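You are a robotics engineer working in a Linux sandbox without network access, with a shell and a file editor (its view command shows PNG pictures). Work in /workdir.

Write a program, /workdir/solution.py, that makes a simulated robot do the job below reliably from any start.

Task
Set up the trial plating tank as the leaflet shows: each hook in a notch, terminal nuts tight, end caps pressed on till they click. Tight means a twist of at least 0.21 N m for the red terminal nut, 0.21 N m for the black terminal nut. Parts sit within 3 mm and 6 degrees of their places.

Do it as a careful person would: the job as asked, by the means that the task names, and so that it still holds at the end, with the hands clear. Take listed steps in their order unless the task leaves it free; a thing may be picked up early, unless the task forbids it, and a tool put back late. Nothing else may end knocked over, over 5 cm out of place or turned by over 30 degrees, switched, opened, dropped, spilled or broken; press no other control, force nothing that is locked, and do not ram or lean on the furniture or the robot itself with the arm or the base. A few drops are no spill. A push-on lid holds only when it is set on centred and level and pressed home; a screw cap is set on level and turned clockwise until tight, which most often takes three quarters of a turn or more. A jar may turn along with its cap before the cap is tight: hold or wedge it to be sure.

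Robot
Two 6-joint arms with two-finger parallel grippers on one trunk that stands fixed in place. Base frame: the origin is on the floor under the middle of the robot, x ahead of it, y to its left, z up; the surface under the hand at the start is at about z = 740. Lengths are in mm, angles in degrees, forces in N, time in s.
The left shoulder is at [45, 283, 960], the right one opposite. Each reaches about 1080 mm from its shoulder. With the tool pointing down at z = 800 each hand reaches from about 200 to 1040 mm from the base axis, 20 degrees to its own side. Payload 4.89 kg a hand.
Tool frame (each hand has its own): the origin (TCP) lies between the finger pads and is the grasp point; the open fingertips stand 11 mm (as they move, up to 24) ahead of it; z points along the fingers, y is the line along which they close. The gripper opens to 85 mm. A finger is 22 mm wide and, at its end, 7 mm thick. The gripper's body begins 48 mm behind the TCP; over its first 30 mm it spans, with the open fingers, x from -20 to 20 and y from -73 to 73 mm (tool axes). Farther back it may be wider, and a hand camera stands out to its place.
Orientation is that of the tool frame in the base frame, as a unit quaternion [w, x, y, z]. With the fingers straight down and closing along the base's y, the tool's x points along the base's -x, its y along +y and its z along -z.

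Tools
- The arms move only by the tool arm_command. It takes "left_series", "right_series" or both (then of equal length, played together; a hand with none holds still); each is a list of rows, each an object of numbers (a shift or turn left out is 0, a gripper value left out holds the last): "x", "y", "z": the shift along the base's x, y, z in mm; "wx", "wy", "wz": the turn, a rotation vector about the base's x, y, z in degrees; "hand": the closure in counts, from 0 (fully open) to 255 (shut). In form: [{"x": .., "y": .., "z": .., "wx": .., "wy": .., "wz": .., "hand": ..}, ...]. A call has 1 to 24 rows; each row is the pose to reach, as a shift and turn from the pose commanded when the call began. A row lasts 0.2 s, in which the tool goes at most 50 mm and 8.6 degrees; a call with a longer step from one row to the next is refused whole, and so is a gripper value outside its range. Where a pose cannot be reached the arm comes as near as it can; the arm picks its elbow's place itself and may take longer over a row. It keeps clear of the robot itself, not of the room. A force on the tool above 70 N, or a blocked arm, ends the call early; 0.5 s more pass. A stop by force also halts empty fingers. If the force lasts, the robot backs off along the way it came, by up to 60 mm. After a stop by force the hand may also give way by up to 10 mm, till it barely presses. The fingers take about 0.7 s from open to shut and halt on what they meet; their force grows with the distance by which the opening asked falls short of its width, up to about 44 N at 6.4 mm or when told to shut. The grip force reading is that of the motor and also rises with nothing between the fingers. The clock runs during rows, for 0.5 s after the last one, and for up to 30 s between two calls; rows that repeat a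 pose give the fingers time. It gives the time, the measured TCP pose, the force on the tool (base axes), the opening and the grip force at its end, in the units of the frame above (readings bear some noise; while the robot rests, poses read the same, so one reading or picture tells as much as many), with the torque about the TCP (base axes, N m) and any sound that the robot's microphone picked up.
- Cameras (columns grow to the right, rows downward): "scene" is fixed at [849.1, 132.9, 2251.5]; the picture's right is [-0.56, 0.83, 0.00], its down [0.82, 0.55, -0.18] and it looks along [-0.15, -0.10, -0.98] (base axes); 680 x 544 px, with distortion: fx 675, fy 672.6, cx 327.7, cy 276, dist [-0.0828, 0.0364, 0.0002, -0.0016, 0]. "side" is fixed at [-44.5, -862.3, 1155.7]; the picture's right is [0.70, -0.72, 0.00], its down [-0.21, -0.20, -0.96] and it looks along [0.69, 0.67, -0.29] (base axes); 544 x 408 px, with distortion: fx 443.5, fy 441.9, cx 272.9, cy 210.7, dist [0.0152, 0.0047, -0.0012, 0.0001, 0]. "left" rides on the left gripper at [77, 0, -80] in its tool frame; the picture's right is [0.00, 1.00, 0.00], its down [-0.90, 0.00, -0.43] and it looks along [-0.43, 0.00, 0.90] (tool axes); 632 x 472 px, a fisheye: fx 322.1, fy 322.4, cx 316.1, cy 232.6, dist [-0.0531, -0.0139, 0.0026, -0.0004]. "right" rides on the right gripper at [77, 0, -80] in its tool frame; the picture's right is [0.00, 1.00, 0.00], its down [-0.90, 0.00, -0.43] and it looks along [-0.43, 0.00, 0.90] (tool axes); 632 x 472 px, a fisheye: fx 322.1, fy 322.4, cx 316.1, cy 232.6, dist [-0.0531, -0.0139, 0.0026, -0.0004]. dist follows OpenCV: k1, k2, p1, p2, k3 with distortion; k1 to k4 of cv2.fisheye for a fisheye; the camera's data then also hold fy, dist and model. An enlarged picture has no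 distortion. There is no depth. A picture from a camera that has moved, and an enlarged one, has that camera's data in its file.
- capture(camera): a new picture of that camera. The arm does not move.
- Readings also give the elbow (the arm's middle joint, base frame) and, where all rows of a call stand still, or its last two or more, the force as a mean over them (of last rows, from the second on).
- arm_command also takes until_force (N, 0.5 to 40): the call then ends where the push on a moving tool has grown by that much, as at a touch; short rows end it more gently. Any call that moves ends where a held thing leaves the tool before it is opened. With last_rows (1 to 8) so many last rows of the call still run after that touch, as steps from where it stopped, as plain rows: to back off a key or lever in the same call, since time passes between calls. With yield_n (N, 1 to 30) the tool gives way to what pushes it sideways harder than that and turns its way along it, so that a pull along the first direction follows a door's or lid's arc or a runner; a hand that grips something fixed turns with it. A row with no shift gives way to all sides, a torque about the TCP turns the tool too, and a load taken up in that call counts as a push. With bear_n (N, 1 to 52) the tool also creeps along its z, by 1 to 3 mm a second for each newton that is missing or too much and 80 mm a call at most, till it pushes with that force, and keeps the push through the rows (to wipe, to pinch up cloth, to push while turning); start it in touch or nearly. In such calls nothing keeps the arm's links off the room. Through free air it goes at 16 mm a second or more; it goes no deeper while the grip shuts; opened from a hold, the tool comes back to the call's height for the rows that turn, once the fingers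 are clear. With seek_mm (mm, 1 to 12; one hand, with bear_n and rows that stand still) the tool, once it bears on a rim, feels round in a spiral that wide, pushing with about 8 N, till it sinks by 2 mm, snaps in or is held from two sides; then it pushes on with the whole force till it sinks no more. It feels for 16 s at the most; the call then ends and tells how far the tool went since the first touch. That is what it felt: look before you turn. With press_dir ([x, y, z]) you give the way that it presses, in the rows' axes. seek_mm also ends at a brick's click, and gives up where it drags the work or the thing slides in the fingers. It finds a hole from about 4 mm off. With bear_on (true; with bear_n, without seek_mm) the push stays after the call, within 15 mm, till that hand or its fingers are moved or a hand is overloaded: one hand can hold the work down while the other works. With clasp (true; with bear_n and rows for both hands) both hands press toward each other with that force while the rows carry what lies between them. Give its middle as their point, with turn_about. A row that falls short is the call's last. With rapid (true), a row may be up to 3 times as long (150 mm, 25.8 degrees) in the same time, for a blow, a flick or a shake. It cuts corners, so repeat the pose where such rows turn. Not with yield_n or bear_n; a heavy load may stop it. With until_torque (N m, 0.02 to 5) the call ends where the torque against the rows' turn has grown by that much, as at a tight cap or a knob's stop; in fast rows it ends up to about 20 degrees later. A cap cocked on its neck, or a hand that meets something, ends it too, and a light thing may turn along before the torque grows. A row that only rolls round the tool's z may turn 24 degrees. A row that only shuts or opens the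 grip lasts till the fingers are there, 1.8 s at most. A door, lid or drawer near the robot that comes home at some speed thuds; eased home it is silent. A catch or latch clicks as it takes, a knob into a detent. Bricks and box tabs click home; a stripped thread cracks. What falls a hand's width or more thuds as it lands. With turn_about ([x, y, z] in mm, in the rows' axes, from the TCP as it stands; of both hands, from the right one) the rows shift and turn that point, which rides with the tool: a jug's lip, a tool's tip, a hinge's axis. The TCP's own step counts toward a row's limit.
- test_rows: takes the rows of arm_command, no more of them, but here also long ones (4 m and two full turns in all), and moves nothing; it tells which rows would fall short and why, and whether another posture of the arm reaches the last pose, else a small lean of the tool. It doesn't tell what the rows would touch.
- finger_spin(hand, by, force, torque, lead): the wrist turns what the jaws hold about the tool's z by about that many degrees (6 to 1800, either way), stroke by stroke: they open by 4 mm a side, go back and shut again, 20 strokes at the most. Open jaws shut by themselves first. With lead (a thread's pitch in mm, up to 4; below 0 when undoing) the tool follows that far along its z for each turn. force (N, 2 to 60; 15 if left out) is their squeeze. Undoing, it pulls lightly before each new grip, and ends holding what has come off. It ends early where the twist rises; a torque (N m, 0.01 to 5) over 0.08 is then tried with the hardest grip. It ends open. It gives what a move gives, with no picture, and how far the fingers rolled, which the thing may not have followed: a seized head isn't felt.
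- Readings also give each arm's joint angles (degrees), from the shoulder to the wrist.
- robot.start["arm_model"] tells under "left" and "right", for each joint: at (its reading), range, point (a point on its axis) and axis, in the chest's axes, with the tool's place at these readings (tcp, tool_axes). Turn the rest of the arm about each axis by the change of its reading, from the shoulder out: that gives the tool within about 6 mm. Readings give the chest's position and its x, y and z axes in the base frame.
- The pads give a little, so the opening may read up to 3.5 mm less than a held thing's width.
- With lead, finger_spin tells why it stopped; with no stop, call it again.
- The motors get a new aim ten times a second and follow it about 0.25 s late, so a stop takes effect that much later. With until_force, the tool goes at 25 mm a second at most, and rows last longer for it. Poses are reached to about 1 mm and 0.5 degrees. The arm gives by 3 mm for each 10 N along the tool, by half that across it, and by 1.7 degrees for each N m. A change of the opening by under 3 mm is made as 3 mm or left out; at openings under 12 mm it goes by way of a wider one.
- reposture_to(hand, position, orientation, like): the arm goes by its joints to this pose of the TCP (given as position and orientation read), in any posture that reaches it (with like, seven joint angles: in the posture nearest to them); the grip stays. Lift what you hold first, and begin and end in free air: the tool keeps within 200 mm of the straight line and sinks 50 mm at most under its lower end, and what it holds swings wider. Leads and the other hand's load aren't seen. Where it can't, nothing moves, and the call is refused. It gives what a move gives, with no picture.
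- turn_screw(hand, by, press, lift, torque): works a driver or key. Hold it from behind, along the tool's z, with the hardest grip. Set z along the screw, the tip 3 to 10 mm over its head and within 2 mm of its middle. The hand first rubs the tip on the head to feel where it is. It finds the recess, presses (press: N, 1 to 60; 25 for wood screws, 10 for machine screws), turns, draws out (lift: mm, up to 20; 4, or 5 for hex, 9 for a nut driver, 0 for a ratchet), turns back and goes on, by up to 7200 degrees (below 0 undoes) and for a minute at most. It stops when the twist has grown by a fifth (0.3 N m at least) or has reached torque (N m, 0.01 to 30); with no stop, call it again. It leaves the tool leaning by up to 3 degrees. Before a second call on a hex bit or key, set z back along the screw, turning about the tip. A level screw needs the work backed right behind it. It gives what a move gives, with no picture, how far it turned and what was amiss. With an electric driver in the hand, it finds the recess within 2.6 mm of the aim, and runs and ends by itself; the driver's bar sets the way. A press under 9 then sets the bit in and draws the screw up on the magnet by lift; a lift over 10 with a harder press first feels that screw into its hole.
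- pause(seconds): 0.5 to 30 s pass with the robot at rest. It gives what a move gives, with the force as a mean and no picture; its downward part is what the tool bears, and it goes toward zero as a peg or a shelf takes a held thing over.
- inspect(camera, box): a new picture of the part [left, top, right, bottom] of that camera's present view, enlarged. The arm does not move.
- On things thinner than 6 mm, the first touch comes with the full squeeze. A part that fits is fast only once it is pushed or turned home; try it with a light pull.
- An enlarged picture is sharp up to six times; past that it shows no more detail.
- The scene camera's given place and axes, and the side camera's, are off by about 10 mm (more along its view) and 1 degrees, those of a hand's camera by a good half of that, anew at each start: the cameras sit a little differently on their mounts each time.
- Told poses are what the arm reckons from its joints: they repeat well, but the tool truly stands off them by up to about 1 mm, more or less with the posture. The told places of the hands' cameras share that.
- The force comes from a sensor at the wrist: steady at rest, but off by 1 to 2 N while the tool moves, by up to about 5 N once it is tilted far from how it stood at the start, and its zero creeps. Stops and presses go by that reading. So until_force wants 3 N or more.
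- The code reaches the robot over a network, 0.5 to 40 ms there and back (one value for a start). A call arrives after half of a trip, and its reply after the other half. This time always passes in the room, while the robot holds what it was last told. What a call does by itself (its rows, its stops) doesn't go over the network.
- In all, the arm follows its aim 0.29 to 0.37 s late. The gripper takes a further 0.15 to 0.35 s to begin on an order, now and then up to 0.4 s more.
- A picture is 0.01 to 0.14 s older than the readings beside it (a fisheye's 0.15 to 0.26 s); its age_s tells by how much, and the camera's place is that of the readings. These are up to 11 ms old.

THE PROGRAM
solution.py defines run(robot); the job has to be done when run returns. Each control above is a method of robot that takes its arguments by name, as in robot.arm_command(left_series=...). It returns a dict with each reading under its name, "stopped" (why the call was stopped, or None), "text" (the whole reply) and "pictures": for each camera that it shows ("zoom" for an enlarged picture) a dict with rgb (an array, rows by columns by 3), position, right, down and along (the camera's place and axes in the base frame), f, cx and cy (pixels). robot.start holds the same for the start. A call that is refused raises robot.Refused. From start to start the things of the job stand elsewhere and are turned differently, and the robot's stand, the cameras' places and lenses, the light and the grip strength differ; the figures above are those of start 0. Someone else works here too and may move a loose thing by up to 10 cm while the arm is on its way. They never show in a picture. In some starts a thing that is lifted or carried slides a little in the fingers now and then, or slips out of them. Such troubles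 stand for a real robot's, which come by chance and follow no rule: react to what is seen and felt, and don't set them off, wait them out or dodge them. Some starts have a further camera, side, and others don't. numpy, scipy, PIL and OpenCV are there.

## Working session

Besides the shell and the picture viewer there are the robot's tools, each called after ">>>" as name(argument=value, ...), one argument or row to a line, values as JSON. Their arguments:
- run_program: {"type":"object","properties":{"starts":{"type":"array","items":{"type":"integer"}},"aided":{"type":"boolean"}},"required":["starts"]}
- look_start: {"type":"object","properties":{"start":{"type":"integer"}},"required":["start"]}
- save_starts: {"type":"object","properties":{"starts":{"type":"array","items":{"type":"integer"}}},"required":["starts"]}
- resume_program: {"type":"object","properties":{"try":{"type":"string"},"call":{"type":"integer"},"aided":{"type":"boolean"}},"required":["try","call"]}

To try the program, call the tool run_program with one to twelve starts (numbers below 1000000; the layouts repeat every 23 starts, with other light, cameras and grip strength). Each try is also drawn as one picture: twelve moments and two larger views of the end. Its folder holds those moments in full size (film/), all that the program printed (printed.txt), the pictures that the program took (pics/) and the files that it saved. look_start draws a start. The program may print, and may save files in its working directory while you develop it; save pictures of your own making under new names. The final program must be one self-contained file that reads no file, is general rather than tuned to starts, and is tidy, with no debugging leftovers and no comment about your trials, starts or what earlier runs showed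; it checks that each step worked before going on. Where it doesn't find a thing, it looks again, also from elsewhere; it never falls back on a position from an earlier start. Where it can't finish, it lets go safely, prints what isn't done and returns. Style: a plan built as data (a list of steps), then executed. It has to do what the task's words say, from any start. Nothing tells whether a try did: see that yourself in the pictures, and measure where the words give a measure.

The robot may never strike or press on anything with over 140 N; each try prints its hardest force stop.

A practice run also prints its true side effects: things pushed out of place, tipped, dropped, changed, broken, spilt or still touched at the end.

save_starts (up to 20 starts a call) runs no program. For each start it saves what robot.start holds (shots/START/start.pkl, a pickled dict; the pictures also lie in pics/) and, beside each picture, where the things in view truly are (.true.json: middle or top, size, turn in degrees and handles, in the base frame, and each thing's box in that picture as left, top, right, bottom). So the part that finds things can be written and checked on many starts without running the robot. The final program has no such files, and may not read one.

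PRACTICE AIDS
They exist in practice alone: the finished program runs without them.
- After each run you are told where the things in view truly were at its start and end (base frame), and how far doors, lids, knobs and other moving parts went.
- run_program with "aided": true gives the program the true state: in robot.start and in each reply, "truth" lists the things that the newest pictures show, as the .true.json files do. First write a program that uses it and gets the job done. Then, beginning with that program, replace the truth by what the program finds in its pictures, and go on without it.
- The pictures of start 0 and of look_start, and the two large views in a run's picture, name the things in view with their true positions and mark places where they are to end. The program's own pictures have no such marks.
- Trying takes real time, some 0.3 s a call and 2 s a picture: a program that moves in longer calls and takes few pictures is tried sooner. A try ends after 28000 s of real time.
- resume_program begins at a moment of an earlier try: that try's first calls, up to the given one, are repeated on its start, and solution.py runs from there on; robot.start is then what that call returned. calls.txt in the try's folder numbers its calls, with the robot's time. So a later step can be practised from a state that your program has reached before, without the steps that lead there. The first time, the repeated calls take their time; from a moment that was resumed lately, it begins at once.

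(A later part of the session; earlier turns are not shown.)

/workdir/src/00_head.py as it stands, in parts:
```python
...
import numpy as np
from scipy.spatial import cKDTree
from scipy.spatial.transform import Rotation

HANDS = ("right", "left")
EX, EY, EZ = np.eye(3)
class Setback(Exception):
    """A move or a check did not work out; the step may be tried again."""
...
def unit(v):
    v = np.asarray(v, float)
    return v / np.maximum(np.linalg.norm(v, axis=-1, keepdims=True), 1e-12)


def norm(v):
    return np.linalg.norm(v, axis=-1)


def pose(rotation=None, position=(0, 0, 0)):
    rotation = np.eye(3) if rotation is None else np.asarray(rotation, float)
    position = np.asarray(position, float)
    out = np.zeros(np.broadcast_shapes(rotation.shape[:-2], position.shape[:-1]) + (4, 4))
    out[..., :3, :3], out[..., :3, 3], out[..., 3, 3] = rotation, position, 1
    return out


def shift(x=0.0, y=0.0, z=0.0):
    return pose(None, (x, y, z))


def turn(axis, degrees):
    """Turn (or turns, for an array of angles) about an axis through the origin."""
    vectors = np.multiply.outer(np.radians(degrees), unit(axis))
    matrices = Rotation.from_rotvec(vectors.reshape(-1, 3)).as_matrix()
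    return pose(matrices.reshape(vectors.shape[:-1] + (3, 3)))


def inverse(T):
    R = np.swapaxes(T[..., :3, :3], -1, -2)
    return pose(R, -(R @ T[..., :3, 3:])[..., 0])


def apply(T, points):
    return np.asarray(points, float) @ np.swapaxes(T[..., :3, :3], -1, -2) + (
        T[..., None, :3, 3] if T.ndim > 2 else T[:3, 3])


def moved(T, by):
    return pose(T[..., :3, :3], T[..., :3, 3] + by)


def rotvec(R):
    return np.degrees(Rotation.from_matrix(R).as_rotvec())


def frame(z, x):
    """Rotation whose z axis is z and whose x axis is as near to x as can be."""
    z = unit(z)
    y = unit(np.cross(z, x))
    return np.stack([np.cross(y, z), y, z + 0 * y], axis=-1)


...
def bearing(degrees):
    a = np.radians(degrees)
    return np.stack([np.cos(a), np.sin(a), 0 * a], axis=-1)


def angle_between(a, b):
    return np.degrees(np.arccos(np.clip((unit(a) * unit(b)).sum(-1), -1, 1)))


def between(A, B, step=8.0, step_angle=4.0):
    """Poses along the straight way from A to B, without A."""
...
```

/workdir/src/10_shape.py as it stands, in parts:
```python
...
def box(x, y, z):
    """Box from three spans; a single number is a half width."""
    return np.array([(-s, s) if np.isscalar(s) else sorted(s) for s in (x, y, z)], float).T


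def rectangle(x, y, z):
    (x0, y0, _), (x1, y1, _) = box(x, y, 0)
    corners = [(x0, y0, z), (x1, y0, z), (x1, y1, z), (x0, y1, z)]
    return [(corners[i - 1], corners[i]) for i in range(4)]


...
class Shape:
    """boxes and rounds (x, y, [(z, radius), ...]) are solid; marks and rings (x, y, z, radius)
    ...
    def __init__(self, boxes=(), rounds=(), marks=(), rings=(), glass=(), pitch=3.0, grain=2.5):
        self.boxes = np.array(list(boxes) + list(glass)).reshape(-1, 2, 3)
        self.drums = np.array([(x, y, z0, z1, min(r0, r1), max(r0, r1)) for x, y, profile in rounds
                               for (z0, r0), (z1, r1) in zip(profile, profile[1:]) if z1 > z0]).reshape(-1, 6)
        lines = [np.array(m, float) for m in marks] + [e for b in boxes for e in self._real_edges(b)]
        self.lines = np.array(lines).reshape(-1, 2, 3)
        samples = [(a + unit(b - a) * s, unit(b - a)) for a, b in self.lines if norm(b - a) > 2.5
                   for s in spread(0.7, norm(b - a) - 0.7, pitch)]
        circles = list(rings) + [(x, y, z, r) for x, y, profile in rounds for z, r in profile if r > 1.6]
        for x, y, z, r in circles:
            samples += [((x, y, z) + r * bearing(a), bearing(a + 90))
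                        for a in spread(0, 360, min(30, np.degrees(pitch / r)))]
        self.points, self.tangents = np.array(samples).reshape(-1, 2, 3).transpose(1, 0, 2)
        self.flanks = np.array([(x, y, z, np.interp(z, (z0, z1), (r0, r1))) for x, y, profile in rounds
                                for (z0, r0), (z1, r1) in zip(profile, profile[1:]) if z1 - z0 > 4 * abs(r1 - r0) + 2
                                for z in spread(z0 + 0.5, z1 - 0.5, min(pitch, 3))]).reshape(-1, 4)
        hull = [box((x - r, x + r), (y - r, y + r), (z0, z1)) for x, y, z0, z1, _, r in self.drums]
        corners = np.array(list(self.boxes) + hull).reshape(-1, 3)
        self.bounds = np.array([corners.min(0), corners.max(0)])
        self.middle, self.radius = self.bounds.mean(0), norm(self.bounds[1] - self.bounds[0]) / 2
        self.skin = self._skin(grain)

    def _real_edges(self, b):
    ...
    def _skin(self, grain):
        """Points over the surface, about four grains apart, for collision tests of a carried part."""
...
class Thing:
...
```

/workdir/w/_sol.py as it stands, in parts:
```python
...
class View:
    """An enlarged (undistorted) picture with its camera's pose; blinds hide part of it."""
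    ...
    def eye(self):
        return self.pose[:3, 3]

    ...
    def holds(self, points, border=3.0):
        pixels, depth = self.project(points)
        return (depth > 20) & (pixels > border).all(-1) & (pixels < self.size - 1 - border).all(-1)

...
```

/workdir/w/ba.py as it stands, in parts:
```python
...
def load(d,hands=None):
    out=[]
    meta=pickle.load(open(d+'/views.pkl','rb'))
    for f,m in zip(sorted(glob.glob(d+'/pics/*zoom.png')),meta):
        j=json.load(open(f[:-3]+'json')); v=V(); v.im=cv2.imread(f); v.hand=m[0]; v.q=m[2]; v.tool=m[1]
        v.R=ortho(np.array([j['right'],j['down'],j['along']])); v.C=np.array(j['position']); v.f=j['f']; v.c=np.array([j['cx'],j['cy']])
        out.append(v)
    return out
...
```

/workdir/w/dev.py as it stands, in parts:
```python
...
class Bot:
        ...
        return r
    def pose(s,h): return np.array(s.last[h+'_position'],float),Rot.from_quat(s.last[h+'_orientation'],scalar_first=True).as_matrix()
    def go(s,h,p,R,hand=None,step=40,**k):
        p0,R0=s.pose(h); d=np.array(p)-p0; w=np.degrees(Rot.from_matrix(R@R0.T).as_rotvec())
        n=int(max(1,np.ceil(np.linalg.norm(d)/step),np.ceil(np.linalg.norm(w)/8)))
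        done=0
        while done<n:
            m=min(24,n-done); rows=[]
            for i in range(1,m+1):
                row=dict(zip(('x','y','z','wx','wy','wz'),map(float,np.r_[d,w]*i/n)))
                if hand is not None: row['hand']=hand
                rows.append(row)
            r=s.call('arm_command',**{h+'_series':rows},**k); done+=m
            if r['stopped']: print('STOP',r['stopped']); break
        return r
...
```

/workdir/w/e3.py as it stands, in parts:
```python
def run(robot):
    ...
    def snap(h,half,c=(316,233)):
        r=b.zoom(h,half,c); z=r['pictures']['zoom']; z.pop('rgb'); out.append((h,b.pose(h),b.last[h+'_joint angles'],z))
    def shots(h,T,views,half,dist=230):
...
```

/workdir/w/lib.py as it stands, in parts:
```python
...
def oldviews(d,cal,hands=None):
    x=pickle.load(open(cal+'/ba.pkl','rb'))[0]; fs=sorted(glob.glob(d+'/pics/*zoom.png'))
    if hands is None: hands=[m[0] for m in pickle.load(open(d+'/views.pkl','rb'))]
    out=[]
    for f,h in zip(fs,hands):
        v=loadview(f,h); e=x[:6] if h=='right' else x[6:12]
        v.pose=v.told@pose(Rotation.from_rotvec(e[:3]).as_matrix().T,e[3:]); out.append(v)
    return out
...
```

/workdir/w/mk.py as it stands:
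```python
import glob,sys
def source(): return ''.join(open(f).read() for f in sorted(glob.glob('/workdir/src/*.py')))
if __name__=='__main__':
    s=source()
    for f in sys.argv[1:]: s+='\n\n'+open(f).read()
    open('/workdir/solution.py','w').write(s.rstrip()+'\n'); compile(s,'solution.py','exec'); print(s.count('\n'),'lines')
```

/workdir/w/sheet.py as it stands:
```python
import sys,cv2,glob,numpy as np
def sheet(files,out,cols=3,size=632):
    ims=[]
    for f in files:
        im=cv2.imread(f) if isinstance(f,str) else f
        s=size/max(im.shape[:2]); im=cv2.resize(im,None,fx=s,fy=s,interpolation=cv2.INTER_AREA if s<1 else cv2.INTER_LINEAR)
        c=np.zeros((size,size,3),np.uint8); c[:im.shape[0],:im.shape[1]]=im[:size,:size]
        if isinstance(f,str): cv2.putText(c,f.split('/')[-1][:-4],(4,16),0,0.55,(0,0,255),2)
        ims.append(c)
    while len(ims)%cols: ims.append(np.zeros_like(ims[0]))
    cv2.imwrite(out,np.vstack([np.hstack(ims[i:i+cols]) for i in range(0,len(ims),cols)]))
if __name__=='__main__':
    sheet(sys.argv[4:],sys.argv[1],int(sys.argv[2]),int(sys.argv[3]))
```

View /workdir/w/a.png

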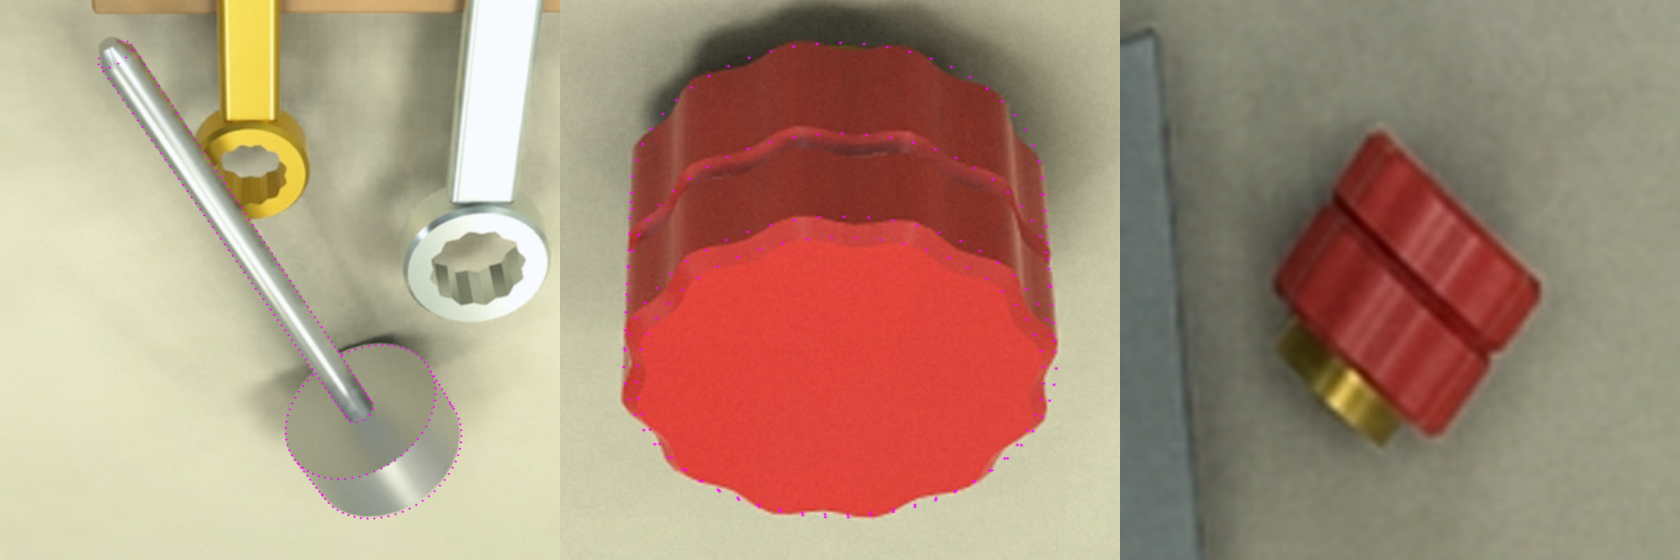

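View /workdir/shots/6/pics/000_side.png

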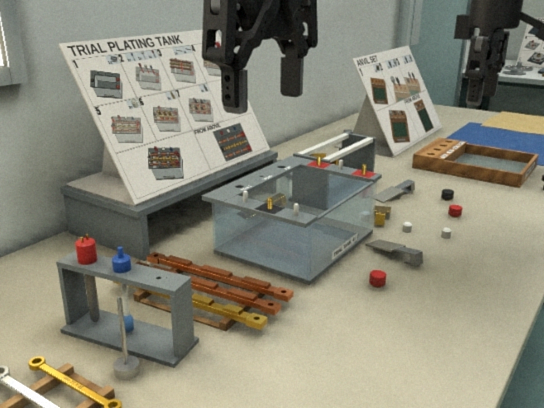

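```bash
cd /workdir && cat > src/15_models.py <<'E'
# ---------------------------------------------------------------------------------------------
# The things of the job. In the tank's frame the red terminals are at +x, the instruments at +y.
# ---------------------------------------------------------------------------------------------

BENCH = 740.0
DECK, POST_TOP, POST_X, HOLE_Y = 123.0, 142.0, 125.0, 78.8
FRONT_Y, MIDDLE_Y, BACK_Y = -74.3, -24.3, 25.7
BAR_END, NOTCH = 9.7, 8.5
SIDES = (-1, 1)


def turned(*profile, more=(), **options):
    return Shape(rounds=[(0, 0, list(profile)), *more], pitch=2.0, **options)


def bar_shape(ridges):
    ends = [box((s * 112.6, s * 137), 10, (0, BAR_END)) for s in SIDES]
    return Shape([box(112.6, 6.6, (0, NOTCH)), *ends, *(box(span, 6.6, (NOTCH, 15)) for span in ridges)],
                 rings=[(s * POST_X, 0, BAR_END, 4.4) for s in SIDES])


def hanger_shape(thickness):
    """The origin is the middle of the hook's roof; the plate hangs on the +y side."""
    plate = box(19, (9.8 - thickness / 2, 9.8 + thickness / 2), (-103.5, -35.5))
    return Shape([box(10, 11.7, (0, 12)), box(10, (7.7, 11.7), (-35.5, 0)), box(10, (-11.7, -7.7), (-14.5, 0)), plate],
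                 pitch=2.5, grain=1.6)


def finger_reach(opening):
    """How far the fingertips stand ahead of the TCP."""
    return np.sqrt(57.0 ** 2 - (opening / 2 - 5) ** 2) - 32.5


def finger_shape(opening):
    h, tip = opening / 2, finger_reach(opening)
    return Shape([box(11, (s * h, s * (h + 7)), (tip - 37.5, tip)) for s in SIDES],
                 glass=[box(7, (s * (h + 7), s * (h + 13.5)), (tip - 45, tip - 6)) for s in SIDES]
                 + [box(20, (s * min(h, 12), s * 68), (-90, tip - 39)) for s in SIDES], grain=20)


SHAPES = {
    "tank": Shape(
        [*(box((s * 107, s * 145), (-104.3, 57.6), (115, DECK)) for s in SIDES),
         box(145, (57.6, 104.7), (115, DECK)), box(107, (-104.3, -98.5), (115, 118.6))],
        [(s * POST_X, y, [(DECK, 3.9), (POST_TOP - 1.8, 3.9), (POST_TOP, 2.95)])
         for s in SIDES for y in (FRONT_Y, MIDDLE_Y, BACK_Y)],
        [line for s, y in ((1, FRONT_Y), (-1, MIDDLE_Y), (1, BACK_Y))
         for line in rectangle((s * 109.3, s * 143.1), (y - 20, y + 20), DECK)],
        [(-70, HOLE_Y, DECK, 7.8), (0, HOLE_Y, DECK, 3.9), (70, HOLE_Y, DECK, 8.7)],
        [box(124.5, (-104.3, 99), (0, 12)), box(124.5, (-104.3, -98.5), (12, 115)), box(124.5, (92, 99), (12, 115)),
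         *(box((s * 118, s * 124.5), (-98.5, 92), (12, 115)) for s in SIDES)], grain=20),
    "rack": Shape([box(118, 54, (0, 7.7)), *(box((s * 108, s * 118), 45, (7.7, 114.5)) for s in SIDES),
                   *(box(108, (s * 26, s * 40), (104.5, 114.5)) for s in SIDES)], pitch=5, grain=20),
    "stand": Shape([box(32, 94.7, (0, 7.7)), box(20, 94.7, (102.5, 110.2)),
                    *(box(20, (s * 87, s * 94.7), (7.7, 102.5)) for s in SIDES)], pitch=5, grain=20),
    "rest": Shape([*(box((s * 74, s * 86), 63, (0, 14)) for s in SIDES),
                   *(box(74, (s * 52, s * 61.5), (0, 5.5)) for s in SIDES)], pitch=5, grain=20),
    "shelf": Shape([box((0, 200), 215, (86, 99)), *(box((0, 200), (s * 201, s * 215), (0, 86)) for s in SIDES)],
                   glass=[box((225, 400), 2000, (0, 1500)), box((90, 225), 212, (99, 230))], pitch=8, grain=900),
    "leaflet": Shape(glass=[box((0, 12), 212, (-4, 304))], marks=rectangle(0, 210, 300), grain=900),
    "heater": turned((-98, 3.4), (-91.5, 6.8), (0, 6.8), (0, 13), (27.6, 13), (29.6, 11),
                     more=[(s * 5, 0, [(29.6, 1.65), (37.7, 1.65)]) for s in SIDES]),
    "thermometer": turned((-99, 1.5), (-94.5, 2.95), (0, 2.95), (0, 16), (14.2, 16)),
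    "air pipe": turned((-98.5, 4), (-94.3, 7.6), (-80, 7.6), (-77.5, 3.9), (0, 3.9), (0, 12), (15.7, 12), (17.8, 10),
                       (17.8, 4), (31.4, 3)),
    "anode bar": bar_shape([(-99, -52), (-27.8, 27.8), (52, 99)]),
    "cathode bar": bar_shape([(-99, -72), (-47.8, -12), (12, 47.8), (72, 99)]),
    "red nut": turned((0, 8), (5.1, 8), (5.1, 13.6), (13.6, 13.6), (21.1, 13.6), (22, 12.8)),
    "cap": turned((0, 9), (14.8, 9), (18.1, 6)),
    "panel": hanger_shape(2),
    "anode": hanger_shape(4),
}
SHAPES["black nut"] = SHAPES["red nut"]
LEAFLET_ON_SHELF = shift(5, 0, 103) @ turn(EY, 30.2)
FIXTURES = ("tank", "shelf", "rack", "stand", "rest")
INSTRUMENTS, BARS = ("heater", "thermometer", "air pipe"), ("anode bar", "cathode bar")
NUTS, HANGERS = ("red nut", "black nut"), ("panel", "anode")


E
cat > src/30_world.py <<'E'
# ---------------------------------------------------------------------------------------------
# What is known of the bench, for keeping clear of it
# ---------------------------------------------------------------------------------------------

class World:
    """The bench top, the things found on it, and clutter: points on whatever else stands there."""

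    def __init__(self):
        self.top, self.things, self.clutter = BENCH, [], None

    def all(self, *kinds):
        return [thing for thing in self.things if thing.kind in kinds]

    @property
    def tank(self):
        return self.all("tank")[0]

    def without(self, *things):
        return [thing for thing in self.things if thing not in things]

    def gaps(self, centres, radii, skip=(), far=30.0, bench=True):
        """Distance (far at most) from each ball to the nearest obstacle."""
        points = centres.reshape(-1, 3).astype(np.float32)
        sizes = np.broadcast_to(radii, centres.shape[:-1]).ravel().astype(np.float32)
        gap = np.minimum(points[:, 2] - self.top - sizes, far) if bench else np.full(len(points), far)
        if not len(points):
            return gap.reshape(centres.shape[:-1])
        low, high = (points - sizes[:, None]).min(0) - far, (points + sizes[:, None]).max(0) + far
        for thing in self.without(*skip):
            half = np.abs(thing.pose[:3, :3]) @ (thing.shape.bounds[1] - thing.shape.middle)
            middle = thing.middle
            if (middle - half > high).any() or (middle + half < low).any():
                continue
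            near = np.nonzero(np.abs(points[:, 2] - middle[2]) < half[2] + sizes + far)[0]
            near = near[(np.abs(points[near, :2] - middle[:2]) < half[:2] + sizes[near, None] + far).all(1)]
            if len(near):
                distance = thing.shape.distance(apply(inverse(thing.pose), points[near]))
                gap[near] = np.minimum(gap[near], distance - sizes[near])
        if self.clutter is not None:
            distance = self.clutter.query(points, distance_upper_bound=far + sizes.max())[0]
            gap = np.minimum(gap, distance - sizes)
        return gap.reshape(centres.shape[:-1])

    def clearance(self, centres, radii, skip=(), far=30.0, bench=True):
        return self.gaps(centres, radii, skip, far, bench).min(-1, initial=far)


E
cat > src/40_arm.py <<'E'
# ---------------------------------------------------------------------------------------------
# An arm: its build, its moves and its camera
# ---------------------------------------------------------------------------------------------

UPPER_ARM, FOREARM, WRIST_OFFSET, WRIST_LINK, TOOL_LENGTH = 425.0, 392.0, 127.0, 100.0, 242.0
DOWN = np.diag([-1.0, 1.0, -1.0])
MOUNT = pose(frame((-0.4305, 0, 0.9026), EY), (77, 0, -80))
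WIDE_OPEN = 85.0
COUNTS = ((0, 18.4, 45.2, 85.2), (255, 200, 120, 0))
BODY_BALLS = np.array(
    [(0, 0, z, 39) for z in range(-115, -300, -25)] + [(0, 0, -TOOL_LENGTH, 50)]
    + [(x, y, -62, 14) for x in (-3, 3) for y in (-12, 0, 12)] + [(0, y, -84, 24) for y in (-22, 0, 22)]
    + [(-41, y, z, 16) for y in (-7, 7) for z in (-92, -108)] + [(82, 0, -98, 22), (62, 0, -104, 15), (45, 0, -108, 15)],
    float)


def finger_balls(opening, fine):
    """Balls (x, y, z, radius in the tool frame) that fill both fingers and their links."""
    h, tip = opening / 2, finger_reach(opening)
    elbow = [np.interp(opening, (0, 18, 45, 85), v) for v in ((55, 58, 61, 63), (-64, -68, -75, -88))]
    links = [np.linspace(a, b, n) for a, b, n in (((h + 7.5, tip - 45), (12.5, -77), 5), (elbow, (35, -92), 3),
                                                  ((h + 7.5, tip - 45), (h + 27, tip - 50), 3),
                                                  ((h + 27, tip - 50), elbow, 5))]
    if fine:
        half = [(x, h + 3.5, tip - z, 3.5) for x in np.linspace(-7.5, 7.5, 4) for z in np.linspace(3.5, 35, 7)]
        half += [(x, h + y, tip - 1, 1) for x in np.linspace(-10, 10, 6) for y in (1, 6)]
        half += [(x, h + 9.5, tip - z, 4.3) for x in (-3, 3) for z in np.linspace(10, 42, 6)]
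        half += [(x, y, z, 7) for x in (-13, 0, 13) for y, z in np.vstack(links)]
    else:
        half = [(x, h + 5, tip - z, 9) for x in (-5, 5) for z in (6, 18, 30)]
        half += [(0, y, z, 20) for y, z in (links[0][1], links[3][0], links[3][-1])]
    return np.vstack([half, np.array(half) * (1, -1, 1, 1)])


def gripper_balls(opening, fine=False):
    return np.vstack([finger_balls(opening, fine), BODY_BALLS])


class Arm:
    """rig holds the robot, the latest readings, the world and both arms. held is the part in the
    fingers and grip its pose in the tool frame."""

    def __init__(self, rig, name):
        self.rig, self.name, self.side = rig, name, 1 if name == "right" else -1
        start = rig.robot.start
        self.base = np.add(start["chest position"], start["arm_model"][name]["point"][0])
        self.limits = np.delete(np.array(start["arm_model"][name]["range"]), 2, 0).T + [[6], [-6]]
        self.limits[0, 2], self.limits[:, 4] = 14, (22, 158)
        self.lens = {key: value for key, value in start["pictures"][name].items() if key != "rgb"}
        self.correction, self.mount, self.offset = np.eye(4), MOUNT, np.zeros(3)
        self.held, self.grip = None, None
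        self.home = pose(DOWN, (400, -560 * self.side, 1130))

    @property
    def other(self):
        return next(arm for arm in self.rig.arms if arm is not self)

    def reading(self, key):
        return np.array(self.rig.readings[f"{self.name}_{key}"], float)

    @property
    def opening(self):
        return float(self.reading("opening"))

    @property
    def pose(self):
        """The tool's pose, tied by offset to the place that the camera last told."""
        R = Rotation.from_quat(self.reading("orientation"), scalar_first=True).as_matrix()
        return pose(R, self.reading("position") + self.offset)

    # --- kinematics, elbow up

    def joints(self, T):
        """Joint angles for tool poses; NaN where they are out of reach."""
        z = T[..., :3, 2]
        wrist = T[..., :3, 3] - TOOL_LENGTH * z - self.base
        with np.errstate(invalid="ignore"):
            swing = np.degrees(np.arctan2(wrist[..., 1], wrist[..., 0])
                               - self.side * np.arcsin(WRIST_OFFSET / norm(wrist[..., :2])))
            out, across = bearing(swing), bearing(swing + 90)
            link = unit(np.cross(z, across))
            r, h = ((wrist - WRIST_LINK * link) * out).sum(-1), wrist[..., 2] - WRIST_LINK * link[..., 2]
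            elbow = np.arccos((r * r + h * h - UPPER_ARM ** 2 - FOREARM ** 2) / (2 * UPPER_ARM * FOREARM))
        lift = np.arctan2(r, h) - np.arctan2(FOREARM * np.sin(elbow), UPPER_ARM + FOREARM * np.cos(elbow))
        pitch = np.degrees(lift + elbow - np.arctan2((link * out).sum(-1), link[..., 2])) + 90
        roll = np.degrees(np.arctan2((link * T[..., :3, 1]).sum(-1), -(link * T[..., :3, 0]).sum(-1)))
        q = np.stack([self.side * swing, np.degrees(lift), np.degrees(elbow), (pitch + 76) % 360 - 76,
                      angle_between(z, self.side * across), self.side * roll], -1)
        return np.where(((q > self.limits[0]) & (q < self.limits[1])).all(-1, keepdims=True), q, np.nan)

    def reaches(self, T):
        return np.isfinite(self.joints(T)[..., 0])

    def frames(self, q):
        """Tool poses for joint angles, and balls (centres, radii) that fill the arm's links."""
        out, inward = bearing(self.side * q[..., 0]), self.side * bearing(self.side * q[..., 0] + 90)

        def leaning(degrees):
            return out * np.sin(np.radians(degrees))[..., None] + EZ * np.cos(np.radians(degrees))[..., None]

        elbow = self.base + UPPER_ARM * leaning(q[..., 1])
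        knuckle = elbow + FOREARM * leaning(q[..., 1] + q[..., 2])
        pitch = q[..., 1] + q[..., 2] - q[..., 3] + 90
        link, joint = leaning(pitch), knuckle + WRIST_OFFSET * inward
        lean, roll = np.radians(q[..., 4:5]), np.radians(self.side * q[..., 5:])
        z = inward * np.cos(lean) + leaning(pitch + 90) * np.sin(lean)
        x = -link * np.cos(roll) - np.cross(z, link) * np.sin(roll)
        balls = [(elbow + (knuckle - elbow) * s, 62 - 16 * s) for s in np.linspace(0, 1, 8)]
        balls += [(elbow + 138 * inward, 70), (knuckle - 25 * inward, 48), (knuckle + 60 * inward, 46), (joint, 50),
                  (joint - 30 * link, 46), (joint + 50 * link, 44)]
        centres, radii = zip(*balls)
        return pose(frame(z, x), joint + WRIST_LINK * link + TOOL_LENGTH * z), np.stack(centres, -2), np.array(radii)

    def balls(self, q, opening=None, load=True):
        """Coarse balls over the whole arm and what it holds."""
        T, links, radii = self.frames(q)
        local = gripper_balls(self.opening if opening is None else opening)
        if self.held and load:
            skin = apply(self.grip, self.held.shape.sparse_skin)
            local = np.vstack([local, np.c_[skin, np.full(len(skin), 3.0)]])
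        return np.concatenate([links, apply(T, local[:, :3])], -2), np.r_[radii, local[:, 3]]

    @property
    def angles(self):
        q = self.joints(self.pose)
        return q if np.isfinite(q[0]) else np.delete(self.reading("joint angles"), 2)

    def clearance(self, q, mind_other=True, opening=None):
        """How far the arm stays off everything at these joint angles; negative if out of reach."""
        result, valid = np.full(len(q), -99.0), np.isfinite(q[:, 0])
        if valid.any():
            centres, radii = self.balls(q[valid], opening)
            gap = np.minimum(self.rig.world.clearance(centres, radii), (centres[:, 8:, 0] - radii[8:] - 90).min(1))
            if mind_other:
                others, sizes = self.other.balls(self.other.angles)
                apart = cdist(centres.reshape(-1, 3), others) - sizes
                gap = np.minimum(gap, (apart.min(1).reshape(len(centres), -1) - radii).min(1))
            result[valid] = gap
        return result

    # --- moves

    def command(self, rows, **options):
        reply = self.rig.call("arm_command", **{f"{self.name}_series": rows}, **options)
        return reply["stopped"]

    def follow(self, poses, **options):
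        """Go through the poses, a row each. Tells why the arm stopped early, if it did."""
        for first in range(0, len(poses), 24):
            here = self.pose
            rows = [dict(zip(("x", "y", "z", "wx", "wy", "wz"),
                             np.r_[T[:3, 3] - here[:3, 3], rotvec(T[:3, :3] @ here[:3, :3].T)].tolist()))
                    for T in poses[first:first + 24]]
            stopped = self.command(rows, **options)
            if stopped:
                return stopped
        return None

    def miss(self, T):
        here = self.pose
        return norm(T[:3, 3] - here[:3, 3]), norm(rotvec(T[:3, :3] @ here[:3, :3].T))

    def glide(self, poses):
        stopped = self.follow(poses)
        if stopped or max(self.miss(poses[-1])) > 6:
            raise Setback(f"the {self.name} arm did not get there ({stopped})")

    def line(self, T, step=30.0):
        self.glide(between(self.pose, T, step, 7))

    def settle(self, T, within=0.3):
        """Take out what is left of the way to T."""
        for _ in range(3):
            distance, angle = self.miss(T)
            if distance < within and angle < within / 2:
                return
            self.line(T)

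    def sweep(self, a, b, step=15.0):
        """Joint angles from a to b, so close that no part of the tool goes much over step at a time."""
        q = np.linspace(a, b, 12)
        T = self.frames(q)[0]
        turns = norm(rotvec(T[1:, :3, :3] @ np.swapaxes(T[:-1, :3, :3], 1, 2)))
        count = np.maximum(norm(np.diff(T[:, :3, 3], axis=0)), 5.5 * turns).max() * 11 / step
        return np.linspace(a, b, int(count) + 2)[1:]

    def route(self, goal):
        """Joint angles to pass on a free way to the goal: shortest path through a lazily tested roadmap."""
        ends = np.array([self.angles, self.joints(goal)])
        if not np.isfinite(ends).all():
            raise Setback(f"the {self.name} arm cannot reach that")
        margin = min(20, *self.clearance(ends)) - 1.5
        spots = [moved(T, (-back, 0, up)) for T in (self.pose, goal)
                 for up, back in ((40, 0), (100, 0), (100, 100), (200, 0), (200, 100), (0, 100), (300, 200))]
        spots += [pose(DOWN, (x, y * self.side, 1130)) for x in (400, 550) for y in (-500, -250, 0)]
        nodes = np.vstack([self.joints(np.array(spots)), ends.mean(0) + self.rig.random.normal(0, 30, (40, 6))])
        nodes = nodes[((nodes > self.limits[0]) & (nodes < self.limits[1])).all(1)]
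        nodes = np.vstack([ends, nodes[self.clearance(nodes) > margin]])
        cost = cdist(*[nodes * (1, 1, 1, 0.6, 0.6, 0.4)] * 2) + 3
        free = set()
        for _ in range(150):
            length, before = dijkstra(cost, indices=0, return_predecessors=True)
            if not np.isfinite(length[1]):
                break
            path = [1]
            while path[0]:
                path.insert(0, before[path[0]])
            for a, b in zip(path, path[1:]):
                if (a, b) not in free and self.clearance(self.sweep(nodes[a], nodes[b])).min() < margin:
                    cost[a, b] = cost[b, a] = np.inf
                    break
                free.add((a, b))
            else:
                return nodes[path]
        raise Setback(f"no free way for the {self.name} arm")

    def travel(self, goal):
        """Go to a pose round whatever is in the way; the other arm makes room if its hand is empty."""
        if not self.other.held and not self.other.parked and self.crowds(goal):
            self.other.park()
        path = self.route(goal)
        legs = [self.sweep(a, b, 32 if self.held else 42) for a, b in zip(path, path[1:])]
        self.glide(self.frames(np.vstack([np.vstack([leg, leg[-1:]]) for leg in legs])[:-1])[0])

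    def crowds(self, goal):
        if not self.reaches(goal):
            return False
        centres, radii = self.balls(self.sweep(self.angles, self.joints(goal), 60))
        others, sizes = self.other.balls(self.other.angles)
        return ((cdist(centres.reshape(-1, 3), others) - sizes).min(1).reshape(len(centres), -1) - radii).min() < 120

    @property
    def parked(self):
        return max(self.miss(self.home)) < 10

    def park(self):
        path = self.route(self.home)
        self.glide(self.frames(np.vstack([self.sweep(a, b, 42) for a, b in zip(path, path[1:])]))[0])

    def spread(self, opening):
        self.command([{"hand": float(np.round(np.interp(opening, *COUNTS)))}])

    # --- pictures

    def picture(self, points=None, margin=10.0, window=(150, 130, 482, 136)):
        """An enlarged picture round the points, or else of a wide window that leaves the fingers out."""
        if points is not None:
            p = apply(inverse(self.pose @ self.mount), points)
            off_axis = np.arctan2(norm(p[:, :2]), p[:, 2])[:, None]
            bent = off_axis * np.polyval([*self.lens["dist"][::-1], 1], off_axis ** 2)
            pixels = unit(p[:, :2]) * bent * self.lens["f"] + (self.lens["cx"], self.lens["cy"])
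            middle, half = (pixels.max(0) + pixels.min(0)) / 2, np.maximum(np.ptp(pixels, axis=0) / 2 + margin, 50)
            half = np.minimum(half, 190)
            middle = np.clip(middle, half, np.array([631, 471]) - half)
            window = [*(middle - half), *(middle + half)]
        self.rig.rest()
        view = View(self.rig.robot.inspect(camera=self.name, box=[int(v) for v in window])["pictures"]["zoom"], self.name)
        view.pose = view.told @ self.correction
        self.offset = (view.told @ inverse(MOUNT))[:3, 3] - self.reading("position")
        view.blinds = [Thing("fingers", finger_shape(self.opening), view.pose @ inverse(self.mount))]
        if self.held:
            view.blinds.append(Thing("load", self.held.shape, view.blinds[0].pose @ self.grip))
        return view

    def aimed(self, eyes, targets, headings, above=8.0):
        """Tool poses with the camera at the eyes and the targets that far above its axis; the
        tops of the pictures lie away from the headings."""
        down = bearing(headings) + 0.5 * EZ
        along = unit(targets - eyes)
        camera = pose(frame(along, np.cross(down, along)), eyes) @ turn(EX, -above)
        return camera @ inverse(self.mount)


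class Rig:
    def __init__(self, robot):
        self.robot, self.readings, self.rested = robot, robot.start, True
        self.world, self.random = World(), np.random.default_rng(0)
        self.arms = [Arm(self, name) for name in HANDS]

    def call(self, name, **arguments):
        try:
            self.readings = getattr(self.robot, name)(**arguments)
        except self.robot.Refused as refusal:
            raise Setback(f"{name} was refused: {refusal}") from None
        self.rested = name == "pause"
        return self.readings

    def rest(self):
        """Let the arms come to a standstill, so that a picture and its readings agree."""
        if not self.rested:
            self.call("pause", seconds=0.5)


E
python3 - <<'E'
import re
s=open('/workdir/src/00_head.py').read()
s=s.replace("from scipy.spatial import cKDTree\n","from scipy.sparse.csgraph import dijkstra\nfrom scipy.spatial import cKDTree\nfrom scipy.spatial.distance import cdist\n")
open('/workdir/src/00_head.py','w').write(s)
s=open('/workdir/src/10_shape.py').read()
s=s.replace("        self.skin = self._skin(grain)\n","        self.skin, self.sparse_skin = self._skin(grain), self._skin(3 * grain)\n")
open('/workdir/src/10_shape.py','w').write(s)
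E
cat > w/t1.py <<'E'
from lib import *
class R: start=pickle.load(open('shots/0/start.pkl','rb'))
rig=Rig(R)
for a in rig.arms:
    q=a.joints(a.pose); print(q,a.reading('joint angles'),a.frames(q)[0]-a.pose)
    Q=np.random.uniform(*a.limits,(1000,6)); Q[:,0]/=2; T=a.frames(Q)[0]; q=a.joints(T); ok=np.isfinite(q[:,0]); print(ok.mean(),np.median(abs(q-Q)[ok].max(1)),abs(a.frames(q[ok])[0]-T[ok]).max())
    print(a.joints(a.home)); t=time.time(); print(a.route(a.home),time.time()-t)
for m in pickle.load(open('runs/006_start1/views.pkl','rb'))[::3]:
    a=rig.arms[m[0]=='left']; print(a.joints(pose(m[1][1],m[1][0]))-np.delete(m[2],2))
v=oldviews('runs/006_start1','runs/006_start1'); m=pickle.load(open('runs/006_start1/views.pkl','rb'))
print(np.array([np.r_[(x.told@inverse(MOUNT))[:3,3]-k[1][0],rotvec((x.told@inverse(MOUNT))[:3,:3]@k[1][1].T)] for x,k in zip(v,m)]))
E
python3 w/t1.py
```

```text
[11.12  0.82 92.67 93.5  89.89 11.12] [10.3  0.6  0.  92.9 93.5 89.9 10.3] [[ 0. -0. -0. -0.]
 [-0.  0.  0.  0.]
 [ 0.  0. -0. -0.]
 [ 0.  0.  0.  0.]]
0.871 4.263256414560601e-14 5.684341886080801e-13
[-42.6  -20.21 108.27  88.06  90.   -42.6 ]
[[ 11.12   0.82  92.67  93.5   89.89  11.12]
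 [-24.1   -1.61  93.47  91.86  90.   -24.1 ]
 [-42.6  -20.21 108.27  88.06  90.   -42.6 ]] 0.013471364974975586
[ 7.12 -3.06 98.64 95.58 90.    7.12] [ 6.3 -3.3  0.  98.9 95.6 90.   6.2] [[ 0. -0.  0.  0.]
 [-0.  0. -0. -0.]
 [-0. -0.  0. -0.]
 [ 0.  0.  0.  0.]]
0.856 4.263256414560601e-14 5.684341886080801e-13
[-42.6  -20.21 108.27  88.06  90.   -42.6 ]
[[  7.12  -3.06  98.64  95.58  90.     7.12]
 [-42.6  -19.74 102.11  82.37  90.   -42.6 ]
 [-42.6  -20.21 108.27  88.06  90.   -42.6 ]] 0.009249448776245117
[ 0.86  0.35 -0.32 -0.04  0.09  0.92]
[ 0.68  0.13 -0.1   0.36 -0.04  0.81]
[ 0.65  0.27 -0.45 -0.43  0.06  0.71]
[ 0.9   0.32 -0.26 -0.03  0.18  0.84]
[ 0.7   0.2  -0.12  0.4   0.    0.86]
[ 0.56  0.24 -0.37 -0.27  0.    0.56]
[[ 1.29 -0.02 -0.23 -0.05 -0.1   0.04]
 [ 1.35  0.   -0.33  0.03 -0.05  0.05]
 [ 1.52  0.23 -0.29 -0.    0.05  0.09]
 [ 1.22  0.1  -0.29 -0.04  0.06  0.09]
 [ 1.4  -0.02 -0.19 -0.04  0.03 -0.  ]
 [ 1.28  0.28 -0.45 -0.02 -0.   -0.07]
 [ 1.19 -0.16 -0.22  0.06 -0.06  0.02]
 [ 1.34 -0.1  -0.27  0.02 -0.02 -0.06]
 [ 1.43 -0.01 -0.27  0.    0.    0.  ]
 [ 0.39  0.32  0.6  -0.02 -0.05  0.05]
 [ 0.51  0.34  0.64  0.04 -0.05  0.05]
 [ 0.76  0.19  0.15 -0.03 -0.03 -0.07]
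 [ 0.71  0.25  0.32  0.02  0.   -0.05]
 [ 0.59  0.52  0.66 -0.01 -0.03 -0.01]
 [ 0.66  0.43  0.36  0.06 -0.08 -0.04]
 [ 0.37  0.63  0.63  0.08 -0.02  0.02]
 [ 0.62  0.33  0.41  0.06 -0.02  0.03]
 [ 0.39  0.24  0.42  0.03  0.01 -0.08]]
```

```bash
cd /workdir && sed -i 's/425.0, 392.0, 127.0, 100.0, 242.0/425.0, 392.0, 133.3, 100.0, 242.0/' src/40_arm.py && cat > w/s1.py <<'E'
OVERVIEW = {
    "right": [((420, -200, 1200), (560, -150), 0), ((380, -20, 1170), (600, -130), -20), ((560, 50, 1230), (680, -120), -60),
              ((620, -150, 1250), (760, -200), -30), ((600, -280, 1220), (480, -280), -70), ((480, -330, 1200), (620, -500), -45),
              ((600, -380, 1250), (760, -400), 0), ((450, -300, 1170), (820, -150), 10), ((350, -380, 1170), (600, -330), 30),
              ((400, -500, 1220), (500, -480), 0), ((420, -620, 1170), (600, -420), 60), ((620, -620, 1220), (720, -450), 80),
              ((560, -480, 1220), (490, -340), 100)],
    "left": [((420, 200, 1200), (560, 200), 0), ((380, 20, 1170), (620, 130), 20), ((560, -50, 1230), (700, 120), 60),
             ((620, 150, 1250), (760, 200), 30), ((560, 160, 1220), (490, 20), -100), ((600, 380, 1250), (760, 330), 0),
             ((450, 200, 1170), (820, 50), -10), ((350, 380, 1170), (600, 330), -30), ((420, 620, 1170), (620, 380), -60),
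             ((620, 600, 1220), (740, 350), -80)],
}
def run(robot):
    import json, time
    t=time.time()
    rig=Rig(robot); log=[]
    rig.world.things=[Thing("unknown",Shape([box((200,1500),1500,(0,900)),box((800,1500),1500,(0,1000)),box((880,1500),1500,(0,1120))],grain=900),np.eye(4))]
    def note(arm,v,tag): log.append(dict(hand=arm.name,tag=tag,pos=arm.reading('position').tolist(),quat=arm.reading('orientation').tolist(),opening=arm.opening))
    for arm in rig.arms:
        if not arm.other.parked: arm.other.park()
        for i,(eye,target,head) in enumerate(OVERVIEW[arm.name]):
            try: arm.travel(arm.aimed(np.array(eye,float),np.array([*target,BENCH]),head,17))
            except Setback as e: print(i,e); continue
            note(arm,arm.picture(),'over')
        T=pose(turn(EZ,-90*arm.side)[:3,:3]@DOWN,(380,250 if arm.name=='left' else -300,1000)); arm.travel(T)
        for op in (85,30):
            arm.spread(op); note(arm,arm.picture(apply(arm.pose,[(x,y*(op/2+10),z) for x in (-12,12) for y in (-1,1) for z in (-20,finger_reach(op))])),'fingers')
        arm.spread(85)
    errs=[]
    for d,w in (((1,0,0),0),((0,-1,0),0),((0,0,-1),0),((.4,0,0),0),((-.4,0,0),0),((0,0,0),.3),((0,0,0),-.3),((0,3,0),0),((20,0,-20),5)):
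        A=arm.pose; T=moved(pose(turn(EZ,w)[:3,:3]@A[:3,:3],A[:3,3]),d); arm.line(T); e=np.r_[arm.pose[:3,3]-T[:3,3],rotvec(arm.pose[:3,:3]@T[:3,:3].T)]; rig.rest()
        errs.append(np.r_[d,w,e,arm.pose[:3,3]-T[:3,3]].round(2).tolist())
    json.dump(dict(views=log,errs=errs),open('log.json','w')); print('t',time.time()-t,time.process_time(),rig.readings['time_s'])
E
python3 w/mk.py w/s1.py && cat > w/t2.py <<'E'
from lib import *
exec(open('w/s1.py').read())
class R: start=pickle.load(open('shots/0/start.pkl','rb'))
rig=Rig(R); rig.world.things=[Thing("unknown",Shape([box((200,1500),1500,(0,900)),box((800,1500),1500,(0,1000)),box((880,1500),1500,(0,1120))],grain=900),np.eye(4))]
for a in rig.arms:
    for eye,target,head in OVERVIEW[a.name]:
        T=a.aimed(np.array(eye,float),np.array([*target,BENCH]),head,17); q=a.joints(T); print(T[:3,3].round(),T[:3,2],q.round(),a.clearance(q[None],False))
E
python3 w/t2.py
```

```text
830 lines
[ 508. -190. 1133.] [ 0.15  0.1  -0.98] [ 10.  -7. 101. 103.  86.   8.] [-170.85]
[ 473.  -59. 1123.] [ 0.32 -0.18 -0.93] [ 36.   3.  95. 107. 109.  55.] [-163.33]
[ 610.  -30. 1172.] [ 0.15 -0.2  -0.97] [ 29.  24.  58.  84. 104.  88.] [-16.17]
[ 698. -189. 1181.] [ 0.14 -0.02 -0.99] [10. 20. 63. 90. 93. 38.] [22.44]
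[ 592. -343. 1129.] [-0.27  0.14 -0.95] [-9. 13. 75. 71. 84. 69.] [16.41]
[ 546. -401. 1146.] [ 0.18 -0.24 -0.96] [ -8.  -8. 102. 106. 102.  37.] [-141.12]
[ 688. -384. 1183.] [ 0.15 -0.04 -0.99] [-9. 12. 74. 95. 91. -8.] [7.69]
[ 555. -271. 1147.] [ 0.51  0.24 -0.82] [ -7. -16. 116. 131.  73. -13.] [-197.35]
[ 444. -342. 1124.] [ 0.38  0.03 -0.92] [-13. -31. 123. 114.  83. -39.] [-280.27]
[ 481. -496. 1145.] [ 0.06  0.04 -1.  ] [-30. -13. 102.  90.  86. -31.] [-113.96]
[ 479. -536. 1127.] [ 0.29  0.28 -0.92] [ -48.  -16.  109.   92.   66. -106.] [-79.1]
[ 649. -531. 1160.] [ 0.16  0.19 -0.97] [ -29.    9.   80.   92.   76. -106.] [22.99]
[ 536. -395. 1153.] [-0.11  0.14 -0.98] [ -16.   -1.   88.   79.   84. -119.] [-66.87]
[ 508.  200. 1132.] [ 0.15  0.   -0.99] [ 12.  -6.  99. 102.  92.  11.] [-168.78]
[ 475.   58. 1126.] [ 0.35  0.17 -0.92] [ 36.   2.  96. 109. 110.  55.] [-166.79]
[ 613.   29. 1174.] [ 0.19  0.2  -0.96] [ 29.  23.  60.  87. 105.  88.] [-21.05]
[ 698.  189. 1181.] [ 0.14  0.02 -0.99] [10. 20. 63. 90. 93. 38.] [22.44]
[ 536.   75. 1153.] [-0.11 -0.14 -0.98] [ 19.  12.  75.  83.  81. -83.] [-63.73]
[ 688.  371. 1183.] [ 0.15 -0.09 -0.98] [-10.  12.  74.  93.  83. -12.] [10.13]
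[ 555.  171. 1147.] [ 0.51 -0.24 -0.82] [  9. -10. 113. 136.  81.  -0.] [-190.66]
[ 444.  342. 1124.] [ 0.38 -0.03 -0.92] [-13. -31. 123. 114.  83. -39.] [-280.27]
[ 479.  533. 1134.] [ 0.31 -0.34 -0.89] [ -49.  -16.  108.   88.   63. -109.] [-72.85]
[ 649.  504. 1173.] [ 0.19 -0.32 -0.93] [ -30.    8.   80.   88.   68. -108.] [19.6]
```

```bash
cd /workdir && sed -i 's/(centres\[:, 8:, 0\] - radii\[8:\] - 90)/(centres[:, 9:, 0] - radii[9:] - 90)/' src/40_arm.py && python3 w/t2.py | awk '{print $NF}' | tr '\n' ' ' && python3 w/mk.py w/s1.py
```

```text
[30.] [30.] [30.] [30.] [30.] [30.] [30.] [30.] [30.] [30.] [30.] [30.] [30.] [30.] [30.] [30.] [30.] [30.] [30.] [30.] [30.] [30.] [30.] 830 lines
```

>>> run_program(
  starts=[2],
)

```text
start 2: the program ran to its end; ended at 121 s after 106 calls; force stops 0; side effects: none; picture: runs/008_start2/film.png
truly, at the start (base frame, mm): trial tank middle [662.0, -75.0, 811.0], turned -90.0 degrees; anode bar middle [632.0, 137.0, 761.0], turned 5.0 degrees; nickel anode middle [822.0, -252.0, 787.0], turned 90.0 degrees; nickel anode middle [879.0, -381.0, 752.0], turned -134.0 degrees; cathode bar middle [624.0, 221.0, 761.0], turned 5.0 degrees; brass test panel middle [553.0, -451.0, 744.0], turned -77.0 degrees; brass test panel middle [663.0, -319.0, 747.0], turned -7.0 degrees; brass test panel middle [875.0, -485.0, 744.0], turned 105.0 degrees; anode bar middle [637.0, 378.0, 747.0], turned -170.0 degrees; nickel anode middle [617.0, -416.0, 745.0], turned -139.0 degrees; nickel anode middle [801.0, -414.0, 754.0], turned 162.0 degrees; immersion heater middle [753.0, 300.0, 820.0], turned -90.0 degrees; stem thermometer middle [637.0, 300.0, 808.0], turned -90.0 degrees; air pipe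 middle [695.0, 300.0, 817.0], turned -90.0 degrees; red terminal nut middle [473.0, -111.0, 751.0], turned -59.0 degrees; end cap middle [423.0, -145.0, 749.0], turned 25.0 degrees
truly, at the end (base frame, mm): trial tank middle [662.0, -75.0, 811.0], turned -90.0 degrees; anode bar middle [632.0, 137.0, 761.0], turned 5.0 degrees; nickel anode middle [822.0, -252.0, 787.0], turned 90.0 degrees; nickel anode middle [879.0, -381.0, 752.0], turned -134.0 degrees; cathode bar middle [624.0, 221.0, 761.0], turned 5.0 degrees; brass test panel middle [553.0, -451.0, 744.0], turned -77.0 degrees; brass test panel middle [663.0, -319.0, 747.0], turned -7.0 degrees; brass test panel middle [875.0, -485.0, 744.0], turned 105.0 degrees; anode bar middle [637.0, 378.0, 747.0], turned -170.0 degrees; nickel anode middle [617.0, -416.0, 745.0], turned -139.0 degrees; nickel anode middle [801.0, -414.0, 754.0], turned 162.0 degrees; immersion heater middle [753.0, 300.0, 820.0], turned -90.0 degrees; stem thermometer middle [637.0, 300.0, 808.0], turned -90.0 degrees; air pipe middle [695.0, 300.0, 817.0], turned -90.0 degrees; red terminal nut middle [473.0, -111.0, 751.0], turned -59.0 degrees; end cap middle [423.0, -145.0, 749.0], turned 25.0 degrees
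t 40.78152418136597 1.724056699 121.3
```

```bash
cd /workdir && ls runs/008_start2 && python3 -c "
import json
for e in json.load(open('runs/008_start2/log.json'))['errs']: print(e)" && python3 w/sheet.py w/a.png 7 270 runs/008_start2/pics/*zoom.png
```

```text
calls.txt
film
film.png
log.json
pics
printed.txt
solution.py
[1.0, 0.0, 0.0, 0.0, -0.3, -0.4, 0.2, 0.0, 0.0, 0.0, -0.3, -0.4, 0.2]
[0.0, -1.0, 0.0, 0.0, 0.0, 1.0, 0.0, 0.0, 0.0, 0.0, 0.0, 1.0, 0.0]
[0.0, 0.0, -1.0, 0.0, 0.1, -0.1, 0.0, 0.0, 0.0, 0.0, 0.1, -0.1, 0.0]
[0.4, 0.0, 0.0, 0.0, 0.3, -0.5, -0.3, 0.0, 0.0, 0.0, 0.4, -0.5, -0.2]
[-0.4, 0.0, 0.0, 0.0, 0.4, 0.0, 0.0, 0.0, 0.0, 0.0, 0.4, 0.0, -0.1]
[0.0, 0.0, 0.0, 0.3, 0.0, 0.0, 0.0, -0.0, 0.0, -0.3, 0.0, 0.0, 0.0]
[0.0, 0.0, 0.0, -0.3, 0.0, 0.0, 0.0, 0.0, 0.0, 0.3, 0.0, 0.0, 0.0]
[0.0, 3.0, 0.0, 0.0, -0.8, -0.2, 0.2, 0.0, 0.0, 0.0, -0.7, -0.2, 0.2]
[20.0, 0.0, -20.0, 5.0, 0.0, 0.6, -0.3, -0.01, 0.16, -0.38, -0.2, 0.6, -0.1]
```

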